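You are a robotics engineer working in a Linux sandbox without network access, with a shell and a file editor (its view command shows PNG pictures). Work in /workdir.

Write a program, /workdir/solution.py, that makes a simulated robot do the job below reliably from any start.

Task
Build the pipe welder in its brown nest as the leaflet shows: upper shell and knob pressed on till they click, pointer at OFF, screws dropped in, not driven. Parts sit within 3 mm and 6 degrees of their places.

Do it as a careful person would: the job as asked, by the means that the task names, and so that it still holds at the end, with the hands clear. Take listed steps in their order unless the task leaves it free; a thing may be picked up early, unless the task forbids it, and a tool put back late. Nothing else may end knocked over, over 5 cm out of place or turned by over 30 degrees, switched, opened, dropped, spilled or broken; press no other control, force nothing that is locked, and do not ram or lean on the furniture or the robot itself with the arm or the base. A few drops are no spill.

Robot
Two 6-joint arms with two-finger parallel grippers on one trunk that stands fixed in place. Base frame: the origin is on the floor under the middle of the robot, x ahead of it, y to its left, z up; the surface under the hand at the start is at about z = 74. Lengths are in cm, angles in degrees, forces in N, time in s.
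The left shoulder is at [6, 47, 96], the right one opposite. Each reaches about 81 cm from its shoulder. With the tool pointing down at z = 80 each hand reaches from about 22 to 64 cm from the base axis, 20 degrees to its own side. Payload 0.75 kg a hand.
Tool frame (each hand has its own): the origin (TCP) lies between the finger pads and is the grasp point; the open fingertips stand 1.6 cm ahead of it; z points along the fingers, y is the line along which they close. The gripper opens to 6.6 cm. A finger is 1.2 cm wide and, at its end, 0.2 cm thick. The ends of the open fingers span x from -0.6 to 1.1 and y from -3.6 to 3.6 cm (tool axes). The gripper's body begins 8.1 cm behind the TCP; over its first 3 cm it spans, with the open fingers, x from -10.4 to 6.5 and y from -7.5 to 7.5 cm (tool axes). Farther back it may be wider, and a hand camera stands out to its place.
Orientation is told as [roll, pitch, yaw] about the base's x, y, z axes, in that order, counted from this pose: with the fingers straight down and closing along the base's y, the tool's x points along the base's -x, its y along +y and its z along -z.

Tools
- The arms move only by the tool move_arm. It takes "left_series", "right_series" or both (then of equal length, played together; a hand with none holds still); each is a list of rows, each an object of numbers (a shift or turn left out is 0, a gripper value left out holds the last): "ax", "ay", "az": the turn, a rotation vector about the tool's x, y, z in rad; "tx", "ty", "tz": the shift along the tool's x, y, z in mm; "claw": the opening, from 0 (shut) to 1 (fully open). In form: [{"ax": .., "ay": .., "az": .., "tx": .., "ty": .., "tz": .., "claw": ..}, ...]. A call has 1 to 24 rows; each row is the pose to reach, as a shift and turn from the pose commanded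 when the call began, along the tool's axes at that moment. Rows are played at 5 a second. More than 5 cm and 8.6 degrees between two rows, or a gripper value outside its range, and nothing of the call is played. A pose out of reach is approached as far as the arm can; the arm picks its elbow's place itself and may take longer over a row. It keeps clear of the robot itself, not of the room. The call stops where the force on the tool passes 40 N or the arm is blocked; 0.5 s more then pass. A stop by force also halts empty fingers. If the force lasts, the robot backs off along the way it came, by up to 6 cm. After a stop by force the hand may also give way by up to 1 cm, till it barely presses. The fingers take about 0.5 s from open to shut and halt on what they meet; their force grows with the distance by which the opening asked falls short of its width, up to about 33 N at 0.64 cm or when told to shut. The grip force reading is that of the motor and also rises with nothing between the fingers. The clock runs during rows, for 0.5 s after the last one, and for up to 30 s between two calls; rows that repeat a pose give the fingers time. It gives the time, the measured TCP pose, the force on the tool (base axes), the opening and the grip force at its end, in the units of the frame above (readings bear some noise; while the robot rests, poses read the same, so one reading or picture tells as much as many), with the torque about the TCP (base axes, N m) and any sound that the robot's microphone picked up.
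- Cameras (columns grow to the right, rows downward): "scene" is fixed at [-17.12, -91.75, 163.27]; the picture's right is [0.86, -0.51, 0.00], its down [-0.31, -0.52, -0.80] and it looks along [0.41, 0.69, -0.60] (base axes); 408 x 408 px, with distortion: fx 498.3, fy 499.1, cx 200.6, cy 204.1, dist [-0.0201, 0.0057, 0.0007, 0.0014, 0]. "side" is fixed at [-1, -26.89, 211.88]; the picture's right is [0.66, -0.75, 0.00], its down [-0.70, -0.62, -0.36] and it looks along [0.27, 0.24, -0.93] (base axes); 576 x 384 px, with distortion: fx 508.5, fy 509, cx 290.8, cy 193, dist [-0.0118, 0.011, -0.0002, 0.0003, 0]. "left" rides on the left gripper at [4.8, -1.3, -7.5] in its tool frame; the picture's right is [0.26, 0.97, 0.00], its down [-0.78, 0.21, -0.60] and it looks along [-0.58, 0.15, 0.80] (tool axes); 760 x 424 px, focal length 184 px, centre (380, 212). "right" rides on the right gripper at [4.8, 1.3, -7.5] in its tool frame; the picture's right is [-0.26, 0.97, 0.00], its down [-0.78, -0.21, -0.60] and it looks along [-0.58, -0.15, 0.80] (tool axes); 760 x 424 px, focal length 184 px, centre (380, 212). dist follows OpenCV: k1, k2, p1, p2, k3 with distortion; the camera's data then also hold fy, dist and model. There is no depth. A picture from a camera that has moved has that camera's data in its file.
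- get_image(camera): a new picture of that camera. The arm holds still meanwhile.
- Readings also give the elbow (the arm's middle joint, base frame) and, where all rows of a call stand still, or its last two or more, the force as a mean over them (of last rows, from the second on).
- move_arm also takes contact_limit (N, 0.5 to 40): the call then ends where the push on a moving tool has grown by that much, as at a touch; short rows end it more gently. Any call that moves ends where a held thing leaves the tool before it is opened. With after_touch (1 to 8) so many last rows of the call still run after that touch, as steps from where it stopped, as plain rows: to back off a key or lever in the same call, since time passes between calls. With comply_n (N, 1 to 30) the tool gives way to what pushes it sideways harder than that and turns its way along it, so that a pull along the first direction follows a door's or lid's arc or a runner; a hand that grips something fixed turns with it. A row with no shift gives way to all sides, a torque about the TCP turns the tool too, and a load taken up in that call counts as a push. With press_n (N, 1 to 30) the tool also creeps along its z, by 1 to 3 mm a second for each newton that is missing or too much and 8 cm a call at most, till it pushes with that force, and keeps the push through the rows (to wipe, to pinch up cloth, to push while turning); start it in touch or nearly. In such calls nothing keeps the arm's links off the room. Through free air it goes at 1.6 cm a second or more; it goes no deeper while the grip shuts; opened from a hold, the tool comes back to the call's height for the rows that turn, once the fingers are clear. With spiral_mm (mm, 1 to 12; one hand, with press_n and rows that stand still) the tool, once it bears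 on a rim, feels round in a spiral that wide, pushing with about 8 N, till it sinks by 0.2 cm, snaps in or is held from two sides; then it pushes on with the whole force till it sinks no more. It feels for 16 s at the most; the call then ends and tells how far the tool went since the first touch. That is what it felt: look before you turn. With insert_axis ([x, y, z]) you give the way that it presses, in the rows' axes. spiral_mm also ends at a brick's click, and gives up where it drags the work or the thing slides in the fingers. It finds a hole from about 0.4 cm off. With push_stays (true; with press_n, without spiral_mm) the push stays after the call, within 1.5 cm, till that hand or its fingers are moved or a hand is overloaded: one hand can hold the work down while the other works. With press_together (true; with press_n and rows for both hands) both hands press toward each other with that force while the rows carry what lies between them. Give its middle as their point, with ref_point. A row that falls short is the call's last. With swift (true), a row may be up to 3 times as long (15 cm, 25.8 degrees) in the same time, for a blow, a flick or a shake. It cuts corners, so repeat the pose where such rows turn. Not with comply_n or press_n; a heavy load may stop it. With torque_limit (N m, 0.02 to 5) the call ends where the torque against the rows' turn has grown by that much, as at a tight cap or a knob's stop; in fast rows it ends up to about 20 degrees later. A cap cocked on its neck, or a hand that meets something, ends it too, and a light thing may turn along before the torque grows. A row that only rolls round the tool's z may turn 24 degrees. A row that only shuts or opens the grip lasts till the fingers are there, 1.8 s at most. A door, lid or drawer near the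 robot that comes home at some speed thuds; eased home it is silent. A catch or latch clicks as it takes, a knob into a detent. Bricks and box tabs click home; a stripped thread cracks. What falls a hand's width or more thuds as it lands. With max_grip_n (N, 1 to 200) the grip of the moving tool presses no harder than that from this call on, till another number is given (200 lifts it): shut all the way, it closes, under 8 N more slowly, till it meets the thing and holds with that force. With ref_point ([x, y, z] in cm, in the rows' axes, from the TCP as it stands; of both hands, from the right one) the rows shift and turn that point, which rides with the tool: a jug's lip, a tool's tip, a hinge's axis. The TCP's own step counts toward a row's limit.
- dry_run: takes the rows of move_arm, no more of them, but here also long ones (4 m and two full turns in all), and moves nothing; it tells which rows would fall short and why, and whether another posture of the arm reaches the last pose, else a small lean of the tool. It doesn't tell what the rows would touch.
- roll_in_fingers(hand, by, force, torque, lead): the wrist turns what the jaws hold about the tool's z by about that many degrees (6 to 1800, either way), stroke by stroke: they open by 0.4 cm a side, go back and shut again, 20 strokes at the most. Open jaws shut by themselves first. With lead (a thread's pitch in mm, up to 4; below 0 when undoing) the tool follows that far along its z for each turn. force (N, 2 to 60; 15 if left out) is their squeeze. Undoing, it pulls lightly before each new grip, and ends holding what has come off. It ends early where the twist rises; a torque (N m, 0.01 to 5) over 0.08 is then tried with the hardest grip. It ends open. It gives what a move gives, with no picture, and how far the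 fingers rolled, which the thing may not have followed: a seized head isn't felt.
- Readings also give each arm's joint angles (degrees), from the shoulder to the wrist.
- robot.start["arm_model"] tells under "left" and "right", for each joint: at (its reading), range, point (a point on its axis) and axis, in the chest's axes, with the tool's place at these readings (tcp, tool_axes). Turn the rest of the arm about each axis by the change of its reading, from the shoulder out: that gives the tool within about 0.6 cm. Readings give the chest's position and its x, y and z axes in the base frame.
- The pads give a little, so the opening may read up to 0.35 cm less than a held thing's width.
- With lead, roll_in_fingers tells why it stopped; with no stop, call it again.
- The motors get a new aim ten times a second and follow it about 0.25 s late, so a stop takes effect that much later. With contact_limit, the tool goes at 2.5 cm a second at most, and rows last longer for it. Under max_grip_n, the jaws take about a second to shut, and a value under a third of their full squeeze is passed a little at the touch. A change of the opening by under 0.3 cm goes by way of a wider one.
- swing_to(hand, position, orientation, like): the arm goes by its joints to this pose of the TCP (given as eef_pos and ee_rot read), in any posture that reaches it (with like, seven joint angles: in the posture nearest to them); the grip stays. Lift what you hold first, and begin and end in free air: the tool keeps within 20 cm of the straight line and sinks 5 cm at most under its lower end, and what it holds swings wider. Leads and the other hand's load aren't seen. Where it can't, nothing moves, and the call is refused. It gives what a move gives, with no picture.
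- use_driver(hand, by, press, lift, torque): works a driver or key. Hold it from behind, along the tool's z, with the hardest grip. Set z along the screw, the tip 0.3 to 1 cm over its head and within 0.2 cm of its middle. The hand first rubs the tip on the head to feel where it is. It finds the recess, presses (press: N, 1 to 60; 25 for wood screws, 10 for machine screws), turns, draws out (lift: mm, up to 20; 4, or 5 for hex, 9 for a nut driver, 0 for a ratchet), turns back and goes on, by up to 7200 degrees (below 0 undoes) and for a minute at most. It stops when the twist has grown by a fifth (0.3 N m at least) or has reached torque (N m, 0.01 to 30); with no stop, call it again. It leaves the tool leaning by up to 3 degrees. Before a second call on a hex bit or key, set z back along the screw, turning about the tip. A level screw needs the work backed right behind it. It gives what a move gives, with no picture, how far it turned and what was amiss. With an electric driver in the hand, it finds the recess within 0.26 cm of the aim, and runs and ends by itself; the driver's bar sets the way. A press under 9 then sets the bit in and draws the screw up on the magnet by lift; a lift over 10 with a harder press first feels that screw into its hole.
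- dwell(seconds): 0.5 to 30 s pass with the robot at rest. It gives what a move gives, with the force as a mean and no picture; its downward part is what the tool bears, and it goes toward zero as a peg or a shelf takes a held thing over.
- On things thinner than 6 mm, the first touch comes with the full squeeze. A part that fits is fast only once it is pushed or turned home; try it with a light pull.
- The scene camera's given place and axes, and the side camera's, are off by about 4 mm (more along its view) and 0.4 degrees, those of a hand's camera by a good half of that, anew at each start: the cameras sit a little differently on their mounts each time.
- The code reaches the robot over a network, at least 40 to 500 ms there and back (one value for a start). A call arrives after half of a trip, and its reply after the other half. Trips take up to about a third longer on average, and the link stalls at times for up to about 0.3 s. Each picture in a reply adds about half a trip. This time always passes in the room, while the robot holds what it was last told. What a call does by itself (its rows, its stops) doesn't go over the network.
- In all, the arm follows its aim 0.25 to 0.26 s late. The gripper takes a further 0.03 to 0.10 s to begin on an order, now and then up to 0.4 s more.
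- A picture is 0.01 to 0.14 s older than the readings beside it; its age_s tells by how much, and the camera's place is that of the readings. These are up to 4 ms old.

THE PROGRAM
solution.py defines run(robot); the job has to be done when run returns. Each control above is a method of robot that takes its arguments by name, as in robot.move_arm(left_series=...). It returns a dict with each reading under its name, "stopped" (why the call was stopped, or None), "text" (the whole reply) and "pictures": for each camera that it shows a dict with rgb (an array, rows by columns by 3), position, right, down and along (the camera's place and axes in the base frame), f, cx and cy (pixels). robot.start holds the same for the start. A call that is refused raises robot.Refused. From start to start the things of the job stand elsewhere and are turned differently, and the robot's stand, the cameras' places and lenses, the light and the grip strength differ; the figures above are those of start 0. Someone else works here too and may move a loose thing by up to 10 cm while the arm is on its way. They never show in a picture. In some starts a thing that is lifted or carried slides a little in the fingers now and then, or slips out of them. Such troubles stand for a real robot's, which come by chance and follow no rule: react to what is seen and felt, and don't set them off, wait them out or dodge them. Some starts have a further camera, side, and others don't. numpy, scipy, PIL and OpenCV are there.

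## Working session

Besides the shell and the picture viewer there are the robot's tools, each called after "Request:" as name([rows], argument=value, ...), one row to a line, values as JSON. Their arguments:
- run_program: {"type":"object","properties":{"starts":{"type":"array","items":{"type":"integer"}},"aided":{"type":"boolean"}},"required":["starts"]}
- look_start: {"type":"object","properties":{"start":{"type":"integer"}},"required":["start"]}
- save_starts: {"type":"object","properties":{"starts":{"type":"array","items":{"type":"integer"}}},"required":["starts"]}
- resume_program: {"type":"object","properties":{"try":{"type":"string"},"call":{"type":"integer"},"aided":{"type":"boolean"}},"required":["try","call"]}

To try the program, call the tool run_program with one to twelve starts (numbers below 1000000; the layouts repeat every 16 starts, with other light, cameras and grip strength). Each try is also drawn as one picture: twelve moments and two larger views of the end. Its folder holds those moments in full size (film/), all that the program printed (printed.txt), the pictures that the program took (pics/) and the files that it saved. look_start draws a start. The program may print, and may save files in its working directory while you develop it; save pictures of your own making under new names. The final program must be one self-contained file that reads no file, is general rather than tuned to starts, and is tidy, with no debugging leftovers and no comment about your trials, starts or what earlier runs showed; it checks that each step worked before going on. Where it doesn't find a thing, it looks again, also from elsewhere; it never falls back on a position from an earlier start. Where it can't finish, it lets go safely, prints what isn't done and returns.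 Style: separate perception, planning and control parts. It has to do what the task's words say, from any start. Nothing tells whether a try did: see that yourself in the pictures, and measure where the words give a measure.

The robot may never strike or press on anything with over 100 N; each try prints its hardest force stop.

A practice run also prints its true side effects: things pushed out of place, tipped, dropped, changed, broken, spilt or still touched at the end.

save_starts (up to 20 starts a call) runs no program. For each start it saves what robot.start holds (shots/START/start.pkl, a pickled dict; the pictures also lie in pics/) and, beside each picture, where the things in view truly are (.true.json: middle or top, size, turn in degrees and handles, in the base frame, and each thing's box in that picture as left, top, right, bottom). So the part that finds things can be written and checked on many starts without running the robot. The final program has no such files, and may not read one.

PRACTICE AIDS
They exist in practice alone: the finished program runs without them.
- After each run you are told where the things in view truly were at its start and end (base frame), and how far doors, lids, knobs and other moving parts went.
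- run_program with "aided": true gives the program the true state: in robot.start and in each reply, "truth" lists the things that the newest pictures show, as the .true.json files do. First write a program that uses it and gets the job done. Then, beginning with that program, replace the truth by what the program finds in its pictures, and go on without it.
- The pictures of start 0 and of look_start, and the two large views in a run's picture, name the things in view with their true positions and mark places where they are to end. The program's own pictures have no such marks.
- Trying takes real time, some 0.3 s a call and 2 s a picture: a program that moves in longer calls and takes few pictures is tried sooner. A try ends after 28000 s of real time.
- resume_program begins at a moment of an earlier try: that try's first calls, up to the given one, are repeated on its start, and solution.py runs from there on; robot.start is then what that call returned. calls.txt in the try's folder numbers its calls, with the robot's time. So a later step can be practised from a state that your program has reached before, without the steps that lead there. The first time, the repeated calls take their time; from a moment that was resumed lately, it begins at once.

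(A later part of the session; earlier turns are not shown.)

```bash
cd /workdir; cat src/b_shapes.py src/d_scene.py
```

```text
# ======================================================================================
# Shapes: the fingers, the work station and the parts
# ======================================================================================

BLACK, DARK, WHITE, GREY = (35, 35, 37), (46, 46, 47), (245, 244, 240), (185, 186, 184)
BROWN, BENCH, STEEL = (142, 99, 79), (140, 160, 144), (195, 195, 195)
YELLOW, RED, GREEN = (248, 208, 35), (185, 65, 66), (65, 155, 90)
ORANGE, BLUE, BRASS = (230, 148, 70), (82, 122, 195), (192, 165, 92)

TIP_Z = 1.6
TIP_X = 0.35
FINGER_SIDE = np.array([
    (-0.13, 1.585, 0.2), (-2.66, -5.35, 2.3), (-2.6, -7.05, 2.73), (1.87, -7.05, 2.73), (1.92, -5.92, 2.69),
    (2.384, -5.675, 2.69), (2.663, -5.291, 2.69), (2.73, -4.82, 2.69), (2.567, -4.374, 2.69), (2.15, -3.93, 2.6),
    (1.86, -3.53, 2.48), (0.84, 1.605, 0.2)])


def fingers(gap):
    """Both fingers in the tool's frame. They taper, so that their tips stand closest together."""
    side, outer = FINGER_SIDE[:, :2], gap / 2 + FINGER_SIDE[:, 2]
    inner = gap / 2 + 0.102 * (TIP_Z - side[:, 1])
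    pair = loft([(side, -outer), (side, -inner)], BLACK) + loft([(side, inner), (side, outer)], BLACK)
    return pair.moved(turn("x", 90))


BENCH_Z = 74.0
NEST = (-17.5, 17.5, -7.5, 7.5, 1.0)
RACK = (-10.5, 10.5, 11.7, 15.32, 0.4)
TRAY = (21.0, 40.0, 0.5, 17.52, 0.6)
REST = (-40.0, -21.0, 0.5, 7.52, 0.6)
PINS = [(3.41, 5.97), (9.81, 4.95), (11.01, 0.51), (5.98, -3.2), (0.76, -3.2), (3.5, -5.92)]


def plate(bounds, colour, screw_colour):
    x0, x1, y0, y1, top = bounds
    edge = rectangle(x0, x1, y0, y1)
    layers = [(0.14, 0), (0.042, 0.042), (0, 0.14), (0, top - 0.14), (0.042, top - 0.042), (0.14, top)]
    heads = [decal(circle(x, y, 0.4, 10), top + 0.05, screw_colour)
             for x in (x0 + 0.8, x1 - 0.8) for y in (y0 + 0.8, y1 - 0.8)]
    return join([loft([(inset(edge, depth), z) for depth, z in layers], colour)] + heads)


def station_shape():
    """The fixed plates. Their frame lies on the bench under the nest: x along it, y toward the rack."""
    pin = lathe([(0.4, 1.0), (0.4, 1.78), (0.23, 2.11)], GREY, 10)
    holder = lathe([(0.6, 0.6), (0.6, 1.5)], (205, 205, 202), 12)
    return join([plate(NEST, BROWN, STEEL), plate(RACK, BROWN, STEEL), plate(REST, BROWN, STEEL),
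                 plate(TRAY, (217, 220, 218), (130, 130, 130)),
                 decal(rectangle(-4.52, -0.98, 0.79, 4.83), 1.07, WHITE),
                 block(-12.5, -10.5, 1.61, 4.0, 1.0, 2.05, WHITE), block(-36.7, -34.7, 2.8, 5.2, 0.6, 1.63, WHITE),
                 block(-8.25, 8.25, 12.82, 14.23, 0.4, 1.68, BROWN),
                 block(34.75, 35.25, 12.44, 15.96, 0.6, 1.36, (170, 170, 170))]
                + [pin.at(x, y) for x, y in PINS] + [holder.at(x, 3.5) for x in (23.6, 28.2)])


STATION = station_shape()
PLATES = join([block(*bounds[:4], 0, bounds[4], colour) for bounds, colour in (
    (NEST, BROWN), (RACK, BROWN), (REST, BROWN), (TRAY, (217, 220, 218)))])
BENCH_TOP = join([decal(rectangle(x0, x1, -19.8, 50), -0.01, colour) for x0, x1, colour in (
    (-70, 43, BENCH), (43, 43.8, (60, 50, 40)), (43.8, 50, (179, 159, 124)))])
LEAFLET_SLOPE = 63.5
LEAFLET = block(-21, 21, 0, 29.7, -0.3, 0, WHITE).moved(turn("x", LEAFLET_SLOPE))
LEAFLET_ROOM = join([block(-21.7, 21.7, 0.48 * z - 0.7, 20, z, z + 1, WHITE) for z in range(28)])

SHELL_EDGE = np.array([(-7.04, 5.55), (-7.04, -4.62), (-6.64, -5.39), (-2.78, -5.51), (-2.65, -0.56), (-2.1, 0.45),
                       (-1.24, 0.98), (6.29, 0.97), (6.94, 1.25), (6.97, 3.66), (5.82, 4.42), (-1.8, 4.55),
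                       (-2.64, 5.47)])
NOTCHES = {0: (1, 4.11, 1.51), 8: (1, 1.69, 3.28), 10: (0, 4.15, 2.56)}
SCREW_HOLES = [(-4.735, 4.935), (-5.17, 0.16), (-6.26, -4.875), (-3.362, -4.995), (5.24, 3.445)]
FLOOR = 0.3


def shell_wall(layers, notch_z):
    """A shell's wall through (inset, height) layers; its notches reach from the rim to notch_z."""
    points, notched = [], []
    for number, (start, end) in enumerate(zip(SHELL_EDGE, np.roll(SHELL_EDGE, -1, 0))):
        points.append(start)
        notched.append([False])
        if number in NOTCHES:
            axis, *marks = NOTCHES[number]
            points += [start + (end - start) * (mark - start[axis]) / (end[axis] - start[axis]) for mark in marks]
            notched += [[False, True], [True, False]]
    repeats, cut = [len(marks) for marks in notched], np.concatenate(notched)
    return loft([(np.repeat(inset(np.array(points), depth), repeats, 0), np.where(cut & rim, notch_z, z))
                 for depth, z, rim in layers], YELLOW, caps=False)


def lower_shell_shape():
    top, hole = 1.89, (70, 45, 15)
    wall = shell_wall([(0.83, 0, False), (0.25, 0.25, False), (0, 0.83, False), (0, top, True), (0.24, top, True),
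                       (0.24, 0.83, False), (0.42, 0.42, False), (0.83, FLOOR, False)], 1.2)
    boss = lathe([(0.365, FLOOR), (0.365, 1.86)], YELLOW, 12) + decal(circle(0, 0, 0.085, 6), 1.86, hole)
    sockets = [join([lathe([(0.485, FLOOR), (0.485, 0.79)], YELLOW), decal(circle(0, 0, 0.485), 0.79, colour),
                     decal(circle(0, 0, 0.3, 12), 0.794, YELLOW), decal(circle(0, 0, 0.24, 12), 0.798, hole)]
                    ).at(-3.92, y) for y, colour in ((2.15, RED), (3.48, GREEN))]
    pockets = [fence(rectangle(*box), inset(rectangle(*box), 0.14), FLOOR, z, YELLOW) for box, z in (
        ((-6.13, -3.78, -3.95, -0.6), 1.09), ((-1.62, 0.34, 1.42, 3.98), 1.0), ((0.62, 1.78, 1.62, 3.78), 1.0))]
    ribs = [block(2.46, 4.24, 3.34, 3.64, FLOOR, 1.2, YELLOW), block(5.84, 6.14, 1.6, 3.39, FLOOR, 1.2, YELLOW)]
    post = prism(np.array([(-0.395, -1.84), (0.395, -1.84), (0.395, -1.1), (0.14, -1.1), (0.14, -1.63),
                           (-0.14, -1.63), (-0.14, -1.1), (-0.395, -1.1)]), FLOOR, 1.49, YELLOW)
    posts = [post.moved(flat_pose(-5.98, 2.81, 0, yaw)) for yaw in (0, 180)]
    return join([wall, decal(inset(SHELL_EDGE, 0.83), FLOOR - 0.004, YELLOW)] + sockets + pockets + ribs + posts
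                + [boss.at(x, y) for x, y in SCREW_HOLES])


def upper_shell_shape():
    top, radius, hole = 1.91, 0.79, (60, 35, 12)
    rounding = [(inset(SHELL_EDGE, radius * (1 - np.cos(angle))), top - radius * (1 - np.sin(angle)))
                for angle in np.radians([0, 30, 60, 90])]
    return join([shell_wall([(0, 0, True), (0, top - radius, False)], 0.62), loft(rounding, YELLOW, caps=False),
                 decal(inset(SHELL_EDGE, radius), top - 0.004, YELLOW),
                 decal(rectangle(-0.72, 3.86, 1.05, 2.63), top + 0.01, (95, 93, 90)),
                 decal(circle(-4.955, -2.78, 0.37, 12), top, hole)]
                + [decal(circle(*SCREW_HOLES[number], 0.185, 10), top, hole) for number in (1, 4)]
                + [lathe([(0.362, 1.2), (0.362, top + 0.01)], YELLOW, 12).at(*SCREW_HOLES[number])
                   for number in (0, 2, 3)])


def heater_shape():
    half = [(1.6, 2.59), (-3.22, 2.59), (-8.0, 1.29), (-8.49, 0.69)]
    flange = prism(rectangle(-3.48, -0.05, -2.68, 2.68, 0.44), 6.48, 7.53, DARK).moved(turn("y", 90))
    return join([prism(np.array(half + [(x, -y) for x, y in half[::-1]]), 1.0, 2.56, STEEL), flange,
                 block(1.6, 6.48, -2.69, 2.69, 0, 3.48, (115, 142, 162)),
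                 block(7.17, 7.84, -1.59, 1.59, 3.36, 3.51, STEEL),
                 block(7.53, 8.28, -1.2, 1.2, 1.1, 2.6, DARK), block(8.28, 8.53, -1.66, 1.66, 0.6, 2.99, DARK)]
                + [decal(circle(x, 0, 0.453, 12), 2.56, (65, 68, 67)) for x in (-7.31, -4.11, -0.72)]
                + [decal(rectangle(x - 0.076, x + 0.076, -1.48, 1.48), 3.48, (65, 85, 100)) for x in (4.1, 5.1, 6.1)])


def thermostat_shape():
    return join([block(-0.99, 0.99, -1.48, 1.48, 0, 0.26, STEEL), block(-0.95, 0.95, -1.43, 0.25, 0.26, 1.45, STEEL),
                 lathe([(0.3, 1.45), (0.3, 4.03), (0.2, 4.2)], BRASS, 12).at(0, -0.49),
                 lathe([(0.51, 0.26), (0.51, 1.39)], WHITE, 12).at(0, 0.915)]
                + [block(-0.92, 0.92, 0.66, 1.17, z - 0.04, z, (195, 140, 102)) for z in (0.68, 1.08)])


def necked_shape(back):
    """The body, neck and flange that the rocker switch and the mains inlet share."""
    return join([block(0, 0.85, -0.94, 0.94, 0, 1.29, DARK), block(0.85, 1.25, -0.757, 0.757, 0, 1.29, DARK),
                 block(1.25, 1.48, -1.036, 1.036, 0, 1.5, DARK)]).at(back)


def inlet_shape():
    rings = [decal(circle(-0.7, y, radius, 12), 0.75 + 0.004 * layer, colour).moved(turn("y", 90))
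             for y in (-0.404, 0.404)
             for layer, (radius, colour) in enumerate([(0.358, (130, 130, 130)), (0.248, DARK), (0.117, BRASS)])]
    return join([necked_shape(-0.73)] + rings)


def indicator_shape(colour):
    return lathe([(0.12, 0), (0.21, 0.17), (0.21, 0.55), (0.333, 0.55), (0.333, 0.73), (0.21, 0.73), (0.21, 2.72),
                  (0.12, 2.89)], colour, 12)


SHAPES = {
    "lower shell": lower_shell_shape(),
    "red indicator": indicator_shape(RED),
    "green indicator": indicator_shape(GREEN),
    "lamp keeper": join([block(-0.6, 0.6, -1.3, 1.3, 0, 1.19, DARK, 0.21)]
                        + [decal(circle(0, y, 0.267, 12), 1.19, (18, 18, 18)) for y in (-0.67, 0.67)]),
    "mica shield": block(-0.094, 0.094, -1.58, 1.58, 0, 2.79, (198, 182, 140)),
    "dial thermostat": thermostat_shape(),
    "shaft bush": fence(circle(0, 0, 0.7, 20), circle(0, 0, 0.335, 20), 0, 1.19, ORANGE),
    "terminal block": join([block(-0.786, 0.786, -1.09, 1.09, 0, 1.98, WHITE)]
                           + [decal(circle(x, y, 0.234, 10), 1.98, BRASS) for x in (-0.4, 0.4) for y in (-0.55, 0.55)]),
    "blue capacitor": block(-0.38, 0.38, -0.88, 0.88, 0, 1.96, BLUE)
    + decal(rectangle(-0.2, 0.2, -0.61, 0.61), 1.96, (62, 92, 162)),
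    "rocker switch": necked_shape(-0.9) + block(0.58, 0.92, -0.74, 0.74, 0.05, 1.24, RED),
    "mains inlet": inlet_shape(),
    "heater unit": heater_shape(),
    "upper shell": upper_shell_shape(),
    "pointer knob": join([lathe([(1.3, 0), (1.3, 0.86), (1.22, 1.0)], DARK, 24),
                          block(-1.125, 1.125, -0.282, 0.282, 1.0, 1.6, DARK),
                          decal(rectangle(0.22, 1.1, -0.108, 0.108), 1.6, WHITE)]),
    "screw": lathe([(0.15, 0), (0.15, 2.5), (0.275, 2.5), (0.275, 2.62), (0.17, 2.72)], STEEL, 10),
}


class Kind:
    """What the leaflet says of a part, and how it can be held.

    seat: its place in the lower shell's frame. entry: the height over the seat at which it begins to go in.
    turns: how many turns about its axis look alike. grips: the fingertips' middle, the direction in which
    they close (a yaw) and the width between them. spare: grips that serve only to set it down elsewhere.
    depth: how far the fingertips reach past a grip's point.
    home: its stand in the station's frame, if it has one. nose: the point that has to find the way in.
    slant: how far a part without a chamfer is tipped, so that one edge goes in first.
    drop: how far over its seat it may be let go. buttons: the points at which it is pressed till it clicks.
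    """

    def __init__(self, shape, seat, entry, turns, grips, spare=(), home=None, nose=(0, 0, 0), slant=0.0, drop=0.0,
                 buttons=(), depth=0.0):
        self.shape, self.seat, self.entry, self.turns = SHAPES[shape], flat_pose(*seat), entry, turns
        self.grips, self.spare, self.slant, self.drop, self.buttons = grips, list(spare), slant, drop, buttons
        self.depth = depth
        self.home, self.nose = None if home is None else flat_pose(*home), np.array(nose, float)
        self.low, self.high = self.shape.corners().min(0), self.shape.corners().max(0)
        self.middle = (self.low + self.high) / 2
        self.radius = length(self.high - self.low) / 2
        self.footprint = 0.6 * np.sort(self.high - self.low)[1:].prod()
        self.big, self.screw = self.radius > 4, shape == "screw"
        self.skin = self.shape.skin(0.5 if self.big else 0.2)
        self.colours = self.shape.main_colours()

    def alike(self):
        return [turn("z", 360 * k / self.turns) for k in range(self.turns)]

    def sides(self):
        """The ways in which the part can lie, upright first, each with how many turns then look alike."""
        if self.big:
            return [(pose(), 1)]
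        yaws = {1: (0, 90, 180, 270), 2: (0, 90)}.get(self.turns, (0,))
        return ([(pose(), self.turns)] + [(turn("x", 90) @ turn("z", yaw), 1) for yaw in yaws]
                + [(turn("x", 180), self.turns)])


ROUND = 24
SHELL_IN_NEST = flat_pose(8.245, 0.0, 1.04)
STEM_GRIP = [((0, 0, 1.95), 0, 0.42)]
KINDS = {
    "lower shell": Kind("lower shell", (0, 0, 0), 0.9, 1,
                        [((-0.2, 2.74, 1.0), 90, 3.55), ((-4.86, -1.6, 1.0), 0, 4.37)]),
    "red indicator": Kind("red indicator", (-3.92, 2.15, 0), 0.79, ROUND, STEM_GRIP, home=(28.2, 3.5, 0.8), drop=0.2),
    "green indicator": Kind("green indicator", (-3.92, 3.48, 0), 0.79, ROUND, STEM_GRIP, home=(23.6, 3.5, 0.8), drop=0.2),
    "lamp keeper": Kind("lamp keeper", (-3.92, 2.815, 0.83), 2.0, 2, [((0, 0, 0.45), 0, 1.2)],
                        [((0, 0, 0.5), 90, 2.6)], drop=0.4),
    "mica shield": Kind("mica shield", (-5.98, 2.81, FLOOR), 1.12, 2, [((0, 0, 1.9), 0, 0.19)],
                        [((0, 0, 1.6), 90, 3.16)], home=(34.95, 14.2, 0.6), slant=2.5, drop=0.1),
    "dial thermostat": Kind("dial thermostat", (-4.955, -2.275, FLOOR), 0.76, 1, [((0, -0.5, 0.95), 0, 1.9)],
                            [((0, -0.49, 2.6), yaw, 0.6) for yaw in range(0, 180, 30)], slant=2.5),
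    "shaft bush": Kind("shaft bush", (-4.955, -2.765, 1.8), 2.65, ROUND, [((0, 0, 0.45), 0, 1.4)], drop=1.2),
    "terminal block": Kind("terminal block", (-0.64, 2.7, FLOOR), 0.65, 2,
                           [((0, 0, 1.05), 0, 1.58), ((0, 0, 1.5), 90, 2.18)], slant=3),
    "blue capacitor": Kind("blue capacitor", (1.2, 2.7, FLOOR), 0.67, 2,
                           [((0, 0, 1.3), 90, 1.76), ((0, 0, 1.45), 0, 0.76)], slant=4),
    "rocker switch": Kind("rocker switch", (3.42, 4.22, 1.2, 90), 0.66, 1,
                          [((-0.45, 0, 0.8), 90, 1.88), ((-0.15, 0, 0.8), 0, 1.82)]),
    "mains inlet": Kind("mains inlet", (6.5, 2.485, 1.2), 0.66, 1,
                        [((0.01, 0, 0.6), 0, 1.48), ((-0.3, 0, 0.8), 90, 1.88)]),
    "heater unit": Kind("heater unit", (-15.0, 2.81, 0.03), 1.26, 1, [((2.6, 0, 1.7), 90, 5.38)], nose=(8.4, 0, 0.6)),
    "upper shell": Kind("upper shell", (0, 0, 1.89), 1.0, 1,
                        [((-0.3, 2.74, 0.45), 90, 3.55), ((-4.86, -1.6, 0.45), 0, 4.37)], nose=(-2.5, 0.5, 0), drop=0.15,
                        buttons=[(-3.3, 1.8, 1.91), (0.5, 3.2, 1.91), (-4.9, -1.0, 1.91), (-5.2, 3.0, 1.91)]),
    "pointer knob": Kind("pointer knob", (-4.955, -2.775, 3.85), 0.65, 1, [((0, 0, 1.1), 90, 0.56)]
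                         + [((0, 0, 0.35), yaw, 2.6) for yaw in (0, 45, 90, 135)], buttons=[(0, 0, 1.6)]),
}
KINDS.update({"screw %d" % (number + 1): Kind("screw", hole + (1.86,), 1.95, ROUND, [((0, 0, 2.56), 0, 0.55)],
                                              home=(3.5 * (number - 2), 13.52, 0.4), drop=0.5, depth=0.55)
              for number, hole in enumerate(SCREW_HOLES)})


class Relief:
    """The height and the colour of everything on the bench, on a grid in the station's frame."""

    CELL = 0.1
    CORNER = np.array([-62.0, -32.0])
    SIZE = (1240, 760)

    def __init__(self, station, solids):
        self.station, self.to_station = station, inverse(station)
        solid = join(solids).moved(self.to_station)
        self.tops, self.colours = np.r_[0, solid.faces[..., 2].max(1).clip(0)], np.r_[[(0, 0, 0)], solid.colours]
        self.faces = np.zeros(self.SIZE[::-1], np.uint16)
        cells = np.rint((solid.faces[..., :2] - self.CORNER) / self.CELL * 8).astype(np.int32)
        for face in np.argsort(self.tops[1:]):
            cv2.fillConvexPoly(self.faces, cells[face], int(face + 1), cv2.LINE_8, 3)
        self.heights = self.tops.astype(np.float32)[self.faces]
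        self._grown = {}

    def picture(self, view):
        """The colours that a view should show (black where they aren't known), and where it shows side walls."""
        lens = np.array([[view.focal[0], 0, view.centre[0]], [0, view.focal[1], view.centre[1]], [0, 0, 1]])
        seen, levels = np.zeros(view.hidden.shape, np.uint16), np.zeros(view.hidden.shape, np.float32)
        for level in np.arange(0, min(self.tops.max(), 6.0), 0.2):
            plane = np.c_[self.station[:3, :2] * self.CELL, apply(self.station, np.r_[self.CORNER, level]) - view.eye]
            faces = cv2.warpPerspective(self.faces, lens @ view.camera[:3, :3].T @ plane, tuple(map(int, view.size)),
                                        flags=cv2.INTER_NEAREST)
            hit = (self.tops > level - 0.05)[faces]
            seen[hit], levels[hit] = faces[hit], level
        seen[view.rays(view.pixels())[..., 2] > -0.2] = 0
        return self.colours.astype(np.float32)[seen], self.tops[seen] > levels + 0.18

    def height(self, points, margin):
        """The greatest height within a margin round each point, and the points' own heights."""
        if margin not in self._grown:
            size = 2 * int(round(margin / self.CELL)) + 1
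            disc = cv2.getStructuringElement(cv2.MORPH_ELLIPSE if margin < 1 else cv2.MORPH_RECT, (size, size))
            self._grown[margin] = cv2.dilate(self.heights, disc)
        local = apply(self.to_station, points)
        cells = np.clip(np.rint((local[:, :2] - self.CORNER) / self.CELL).astype(int), 0, np.array(self.SIZE) - 1)
        return self._grown[margin][cells[:, 1], cells[:, 0]], local[:, 2]

    def room(self, points, margin):
        """How far some points could sink before one of them met something."""
        below, own = self.height(points, margin)
        return float((own - below).min())


def settle(kind, place, ground, bias=(0, 0, 0)):
    """The pose in which a part comes to rest on the ground: flat, or tipped over a step.

    bias shifts its centre of weight.
    """
    for step in range(3):
        points, centre = apply(place, kind.skin), apply(place, kind.middle)
        below, own = ground.height(points, 0.0)
        if np.ptp(below) < 0.1 and step == 0:
            return shifted(place, (below - own).max() * UP)
        near = below - own > (below - own).max() - 1.2
        levers = (points[near] - centre - bias)[:, :2]
        limit = 0.1 if kind.big else 0.22
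        lift, *slope = linprog([1, 0, 0], -np.c_[np.ones(len(levers)), levers], (own - below)[near],
                               bounds=[(None, None), (-limit, limit), (-limit, limit)]).x
        pivot = centre + bias
        place = pose(pivot + lift * UP, spin([slope[1], -slope[0], 0])) @ pose(-pivot) @ place
        if length(slope) < 0.03:
            break
    return place


class Scene:
    """Where the station and the parts are, as far as that is known."""

    def __init__(self, station):
        self.station = station
        self.leaflet = station @ flat_pose(-2, 18, 0)
        self.places = {name: station @ kind.home for name, kind in KINDS.items() if kind.home is not None}
        self.seated = []

    def shell(self):
        return self.places["lower shell"] if "lower shell" in self.seated else self.station @ SHELL_IN_NEST

    def seat(self, name):
        return (self.station @ SHELL_IN_NEST if name == "lower shell" else self.shell()) @ KINDS[name].seat

    def seat_part(self, name, place=None):
        """Notes a part as seated. If its place was measured, all that is built moves with it."""
        self.places[name] = self.seat(name)
        self.seated += [] if name in self.seated else [name]
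        if place is not None:
            self.places.update({other: place @ inverse(KINDS[name].seat) @ KINDS[other].seat for other in self.seated})

    def loose(self):
        """The parts that lie about, or whose places aren't known."""
        return [name for name, kind in KINDS.items() if name not in self.seated and not self.at_home(name)]

    def at_home(self, name):
        home = KINDS[name].home
        return home is not None and name in self.places and length((self.station @ home - self.places[name])[:3, 3]) < 0.6

    def middle(self, name):
        return apply(self.places[name], KINDS[name].middle)

    def solids(self, without=(), near=None, radius=12.0):
        return [KINDS[name].shape.moved(place) for name, place in self.places.items() if name not in without
                and (near is None or length(self.middle(name) - near) < radius + KINDS[name].radius)]

    def backdrop(self, without=(), near=None, radius=6.0):
        """What may stand before or behind a part."""
        return join([(BENCH_TOP + STATION).moved(self.station)] + self.solids(without, near, radius))

    def relief(self, without=()):
        return Relief(self.station, [STATION.moved(self.station), LEAFLET_ROOM.moved(self.leaflet)]
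                      + self.solids(without))
```

```bash
cd /workdir; cat src/c_vision.py | sed -n 1,264p
```

```text
# ======================================================================================
# Perception: pictures, and fitting shapes to them
# ======================================================================================


class View:
    """A picture and the pose of its camera (x to the right, y down, z along the view)."""

    def __init__(self, picture, camera=None):
        self.rgb = picture["rgb"]
        self.focal = np.array([picture["f"], picture.get("fy", picture["f"])], float)
        self.centre = np.array([picture["cx"], picture["cy"]], float) - PIXEL_ORIGIN
        axes = nearest_rotation(np.array([picture["right"], picture["down"], picture["along"]]).T)
        self.camera = pose(picture["position"], axes) if camera is None else camera
        self.size = np.array(self.rgb.shape[1::-1])
        self.hidden = np.zeros(self.rgb.shape[:2], np.uint8)
        self.gain = np.ones(3)
        self._smooth = None

    @property
    def eye(self):
        return self.camera[:3, 3]

    def local(self, points):
        return (np.asarray(points, float) - self.eye) @ self.camera[:3, :3]

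    def project(self, points):
        local = self.local(points)
        return local[..., :2] / np.maximum(local[..., 2:], 0.3) * self.focal + self.centre

    def pixels(self):
        return np.stack(np.meshgrid(*map(np.arange, self.size)), -1)

    def rays(self, pixels):
        """Directions through pixels, scaled to unit depth."""
        flat = (np.asarray(pixels, float) - self.centre) / self.focal
        return flat @ self.camera[:3, :2].T + self.camera[:3, 2]

    def mask(self, solid, margin):
        """The pixels that a solid takes up, and a margin of pixels round them."""
        mask = np.zeros_like(self.hidden)
        for face in np.clip(self.project(solid.faces), -4000, 4000):
            cv2.fillConvexPoly(mask, np.rint(face * 8).astype(np.int32), 1, cv2.LINE_8, 3)
        return cv2.dilate(mask, np.ones((2 * margin + 1, 2 * margin + 1), np.uint8))

    def cover(self, solid, margin):
        self.hidden = self.hidden | self.mask(solid, margin)

    def on_level(self, pixels, z):
        rays = self.rays(pixels)
        return self.eye + rays * ((z - self.eye[2]) / np.minimum(rays[..., 2], -1e-3))[..., None]

    def usable(self, pixels, margin=2):
        """Which pixels lie in the picture and aren't covered by the fingers."""
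        inside = ((pixels >= margin) & (pixels <= self.size - 1 - margin)).all(-1)
        whole = np.clip(np.rint(pixels), 0, self.size - 1).astype(int)
        return inside & (self.hidden[whole[..., 1], whole[..., 0]] == 0)

    def colours(self, pixels):
        if self._smooth is None:
            self._smooth = cv2.GaussianBlur(self.rgb.astype(np.float32), (0, 0), 0.6)
        flat = pixels.reshape(-1, 2).astype(np.float32)
        padded = np.zeros((-(-max(len(flat), 1) // 256) * 256, 2), np.float32)
        padded[:len(flat)] = flat
        found = cv2.remap(self._smooth, padded.reshape(-1, 256, 2), None, cv2.INTER_LINEAR,
                          borderMode=cv2.BORDER_REPLICATE)
        return found.reshape(-1, 3)[:len(flat)].reshape(pixels.shape[:-1] + (3,)) / self.gain


PIXEL_ORIGIN = 0.5


def cast(solid, eye, rays):
    """For each ray from the eye, the first face of a solid that it meets (or -1) and how far along."""
    corners = solid.faces - eye
    levels = np.einsum("fk,fk->f", corners[:, 0], solid.normals)
    front = np.flatnonzero(levels < -1e-9)
    faces, depths = np.full(len(rays), -1), np.full(len(rays), np.inf)
    if not len(front) or not len(rays):
        return faces, depths
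    corners = corners[front]
    walls = np.cross(np.roll(corners, -1, 1), corners).astype(np.float32)
    rays32 = rays.astype(np.float32)
    inside = rays32 @ walls[:, 0].T >= 0
    for side in (1, 2, 3):
        inside &= rays32 @ walls[:, side].T >= 0
    ray, face = np.nonzero(inside)
    face = front[face]
    depth = levels[face] / np.minimum(np.einsum("nk,nk->n", rays[ray], solid.normals[face]), -1e-9)
    order = np.argsort(-depth)
    faces[ray[order]], depths[ray[order]] = face[order], depth[order]
    return faces, depths


def shaded(solid, faces):
    """The colours of faces as lit from above."""
    return solid.colours[faces] * (0.55 + 0.45 * solid.normals[faces, 2:])


def sample_lines(view, lines, spacing):
    """Evenly spaced points on the lines in a picture: each one's line, its share of that, and its normal."""
    local = view.local(lines)
    low, high = -view.centre / view.focal, (view.size - view.centre) / view.focal
    margins = np.concatenate([local[..., :2] - low * local[..., 2:], high * local[..., 2:] - local[..., :2],
                              local[..., 2:] - 1.0], 2)
    crossings = margins[:, 0] / (margins[:, 0] - margins[:, 1] + 1e-12)
    shares = np.c_[np.where(margins[:, 0] < 0, crossings, 0).max(1), np.where(margins[:, 1] < 0, crossings, 1).min(1)]
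    seen = (shares[:, 1] > shares[:, 0]) & (margins.max(1) > 0).all(1)
    ends = lines[:, :1] + (lines[:, 1:] - lines[:, :1]) * np.clip(shares, 0, 1)[..., None]
    pixels, depths = view.project(ends), view.local(ends)[..., 2]
    spans = np.linalg.norm(pixels[:, 1] - pixels[:, 0], axis=1) * seen / spacing
    marks = np.r_[0, np.cumsum(spans)]
    stops = np.arange(0.5, marks[-1])
    line = np.searchsorted(marks, stops) - 1
    edge = 0.1 / (1 + spans[line])
    along = np.clip((stops - marks[line]) / spans[line], edge, 1 - edge)
    along = along * depths[line, 0] / (along * depths[line, 0] + (1 - along) * depths[line, 1])
    normals = unit(pixels[line, 1] - pixels[line, 0])[:, ::-1] * [1, -1]
    return line, shares[line, 0] + along * (shares[line, 1] - shares[line, 0]), normals


class Outline:
    """Points on the edges of a solid that show in a view, with the contrast expected across each."""

    def __init__(self, view, solid, place, others=None, spacing=3.0, rim_only=False):
        lines = apply(place, solid.lines)
        line, share, normals = sample_lines(view, lines, spacing)
        points = lines[line, 0] + (lines[line, 1] - lines[line, 0]) * share[:, None]
        pixels = view.project(points)
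        keep = view.usable(pixels)
        normals, points, pixels = normals[keep], points[keep], pixels[keep]

        world = solid.moved(place) if others is None else solid.moved(place) + others
        sides = pixels + np.array([-0.03, 0.03])[:, None, None] * normals
        faces, depths = (a.reshape(2, -1) for a in cast(world, view.eye, view.rays(sides.reshape(-1, 2))))
        depth = view.local(points)[:, 2]
        own = (faces >= 0) & (faces < len(solid.faces)) & (np.abs(depths - depth) < 0.06 + 0.002 * depth)
        depths = np.minimum(depths, 1e3)
        step = np.abs(depths[0] - depths[1]) > 0.12
        crease = np.einsum("nk,nk->n", *world.normals[faces]) < 0.8
        painted = np.abs(world.colours[faces[0]] - world.colours[faces[1]]).max(1) > 1
        keep = own.any(0) & (depths.min(0) > depth - 0.06 - 0.002 * depth) & (step | crease | painted)
        if rim_only:
            keep &= (faces < 0).any(0)
        shades = shaded(world, faces) * np.where(step & ~painted & (depths > depths[::-1]), 0.8, 1.0)[..., None]

        self.points = apply(inverse(place), points[keep])
        self.normals = normals[keep]
        self.shades = shades[:, keep]
        self.open = faces[:, keep] < 0

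    def __len__(self):
        return len(self.points)

    def slopes(self, view, place, offsets):
        """How strongly the picture changes as expected across each point, at offsets along its normal."""
        pixels = view.project(apply(place, self.points))
        along = self.normals[:, ::-1] * [1, -1]
        grid = pixels[:, None] + self.normals[:, None] * np.r_[offsets[0] - 0.5, offsets + 0.5][:, None]
        profile = sum(view.colours(grid + k * along[:, None]) for k in (-1, 0, 1)) / 3
        change = np.diff(profile, axis=1)
        contrast = self.shades[1] - self.shades[0]
        known = ~self.open.any(0) & (np.linalg.norm(contrast, axis=1) > 8)
        directed = np.einsum("nok,nk->no", change, unit(contrast))
        plain = np.linalg.norm(change, axis=2)
        slopes = np.where(known[:, None], np.maximum(directed, 0.3 * plain), plain)
        usable = view.usable(grid, 0)
        return pixels, slopes * (usable[:, 1:] & usable[:, :-1])

    def matches(self, view, place, reach):
        """Up to three edges in the picture near each point: their places along its normal, and strengths."""
        offsets = np.arange(-reach - 1.0, reach + 1.5)
        pixels, slopes = self.slopes(view, place, offsets)
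        before, middle, after = slopes[:, :-2], slopes[:, 1:-1], slopes[:, 2:]
        peaks = np.where((middle >= before) & (middle > after) & (before > 0) & (after > 0), middle, 0)
        finer = offsets[1:-1] + 0.5 * (after - before) / np.maximum(2 * middle - before - after, 1e-6)
        best = np.argsort(-peaks, axis=1)[:, :3]
        strengths = np.take_along_axis(peaks, best, 1)
        places = np.clip(np.take_along_axis(finer, best, 1), -reach - 1, reach + 1)
        return np.einsum("nk,nk->n", pixels, self.normals)[:, None] + places, strengths


def pick_matches(levels, places, strengths, tolerance):
    """For each point, the miss to its likeliest edge and the weight that this deserves."""
    misses = places - levels[:, None]
    worth = strengths ** 2 / (strengths ** 2 + WEAK_EDGE ** 2)
    worth = worth * np.sqrt(strengths / np.maximum(strengths.max(1, keepdims=True), 1e-6))
    weights = worth / (1 + (misses / tolerance) ** 2) ** 2
    best = weights.argmax(1)[:, None]
    return np.take_along_axis(misses, best, 1)[:, 0], np.take_along_axis(weights, best, 1)[:, 0]


WEAK_EDGE = 7.0
EDGE_NOISE = 2.5


def level_gradients(view, points, normals, pivot):
    """How the pixels of points move along their normals when their body is nudged about a pivot."""
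    local = view.local(points)
    scaled = normals * view.focal / local[:, 2:]
    by_shift = np.c_[scaled, -np.einsum("nk,nk->n", scaled, local[:, :2] / local[:, 2:])] @ view.camera[:3, :3].T
    return np.c_[by_shift, np.cross(points - pivot, by_shift)]


def belief(shift, turning, axes=None):
    """The information matrix of a pose known to within a shift and a turn (one value or three each)."""
    spreads = np.r_[np.broadcast_to(shift, 3), np.radians(np.broadcast_to(turning, 3))]
    frame = np.kron(np.eye(2), np.eye(3) if axes is None else axes[:3, :3])
    return frame @ np.diag(spreads ** -2.0) @ frame.T


def carried(information, lever):
    """The information about a nudge, restated for a pivot that lies a lever away from the old one."""
    carry = np.eye(6)
    carry[:3, 3:] = np.cross(np.eye(3), lever)
    return carry.T @ information @ carry


class Fit:
    """A solid's pose as fitted to some views. support is the share of its edges that the pictures bear out."""

    def __init__(self, views, solid, start, prior, others=None, reaches=(5, 3, 2), spacing=3.0, expected=None,
                 rim_only=False):
        expected = start if expected is None else expected
        self.place, self.information, self.support, self.count = start, prior, 0.0, 0
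        for number, reach in enumerate(reaches):
            if number == 0 or reaches[number - 1] > 3:
                self.outlines = [(view, Outline(view, solid, self.place, others, spacing, rim_only)) for view in views]
            seen = [(view, outline) + outline.matches(view, self.place, reach)
                    for view, outline in self.outlines if len(outline) > 5]
            if not seen:
                return
            for tolerance in np.geomspace(reach, max(0.8, reach / 3), 5):
                misses, weights, gradients = map(np.concatenate, zip(*[self._pulls(*item, tolerance) for item in seen]))
                weighted = gradients.T * weights / EDGE_NOISE ** 2
                self.information = weighted @ gradients + prior
                pull = weighted @ misses + prior @ difference(self.place, expected)
                self.place = nudged(self.place, np.linalg.solve(self.information, pull))
        self.weights, self.support, self.count = weights, float(weights.mean()), len(weights)

    def _pulls(self, view, outline, places, strengths, tolerance):
        points = apply(self.place, outline.points)
        levels = np.einsum("nk,nk->n", view.project(points), outline.normals)
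        return pick_matches(levels, places, strengths, tolerance) + (
            level_gradients(view, points, outline.normals, self.place[:3, 3]),)


def slide(view, solid, place, reach, others=None, spacing=4.0):
    """Shifts a pose across the view, by up to reach pixels, to where its edges match the picture best."""
    outline = Outline(view, solid, place, others, spacing)
    if len(outline) < 6:
        return place, 0.0
    span = int(reach * 1.42) + 2
    _, slopes = outline.slopes(view, place, np.arange(-span, span + 0.5))
    worth = slopes ** 2 / (slopes ** 2 + (2 * WEAK_EDGE) ** 2)
    worth = cv2.blur(cv2.dilate(worth.astype(np.float32), np.ones((1, 3))), (3, 1))
    steps = np.arange(-reach, reach + 0.5, 1.5)
    shifts = np.stack(np.meshgrid(steps, steps), -1).reshape(-1, 2)
    columns = np.rint(outline.normals @ shifts.T).astype(int) + span
    scores = np.take_along_axis(worth, columns, 1).mean(0)
    middle = apply(place, outline.points).mean(0)
    pixel = view.project(middle)
    old, new = unit(view.rays(np.array([pixel, pixel + shifts[scores.argmax()]])))
    return shifted(place, (new - old) * length(middle - view.eye)), float(scores.max())
```

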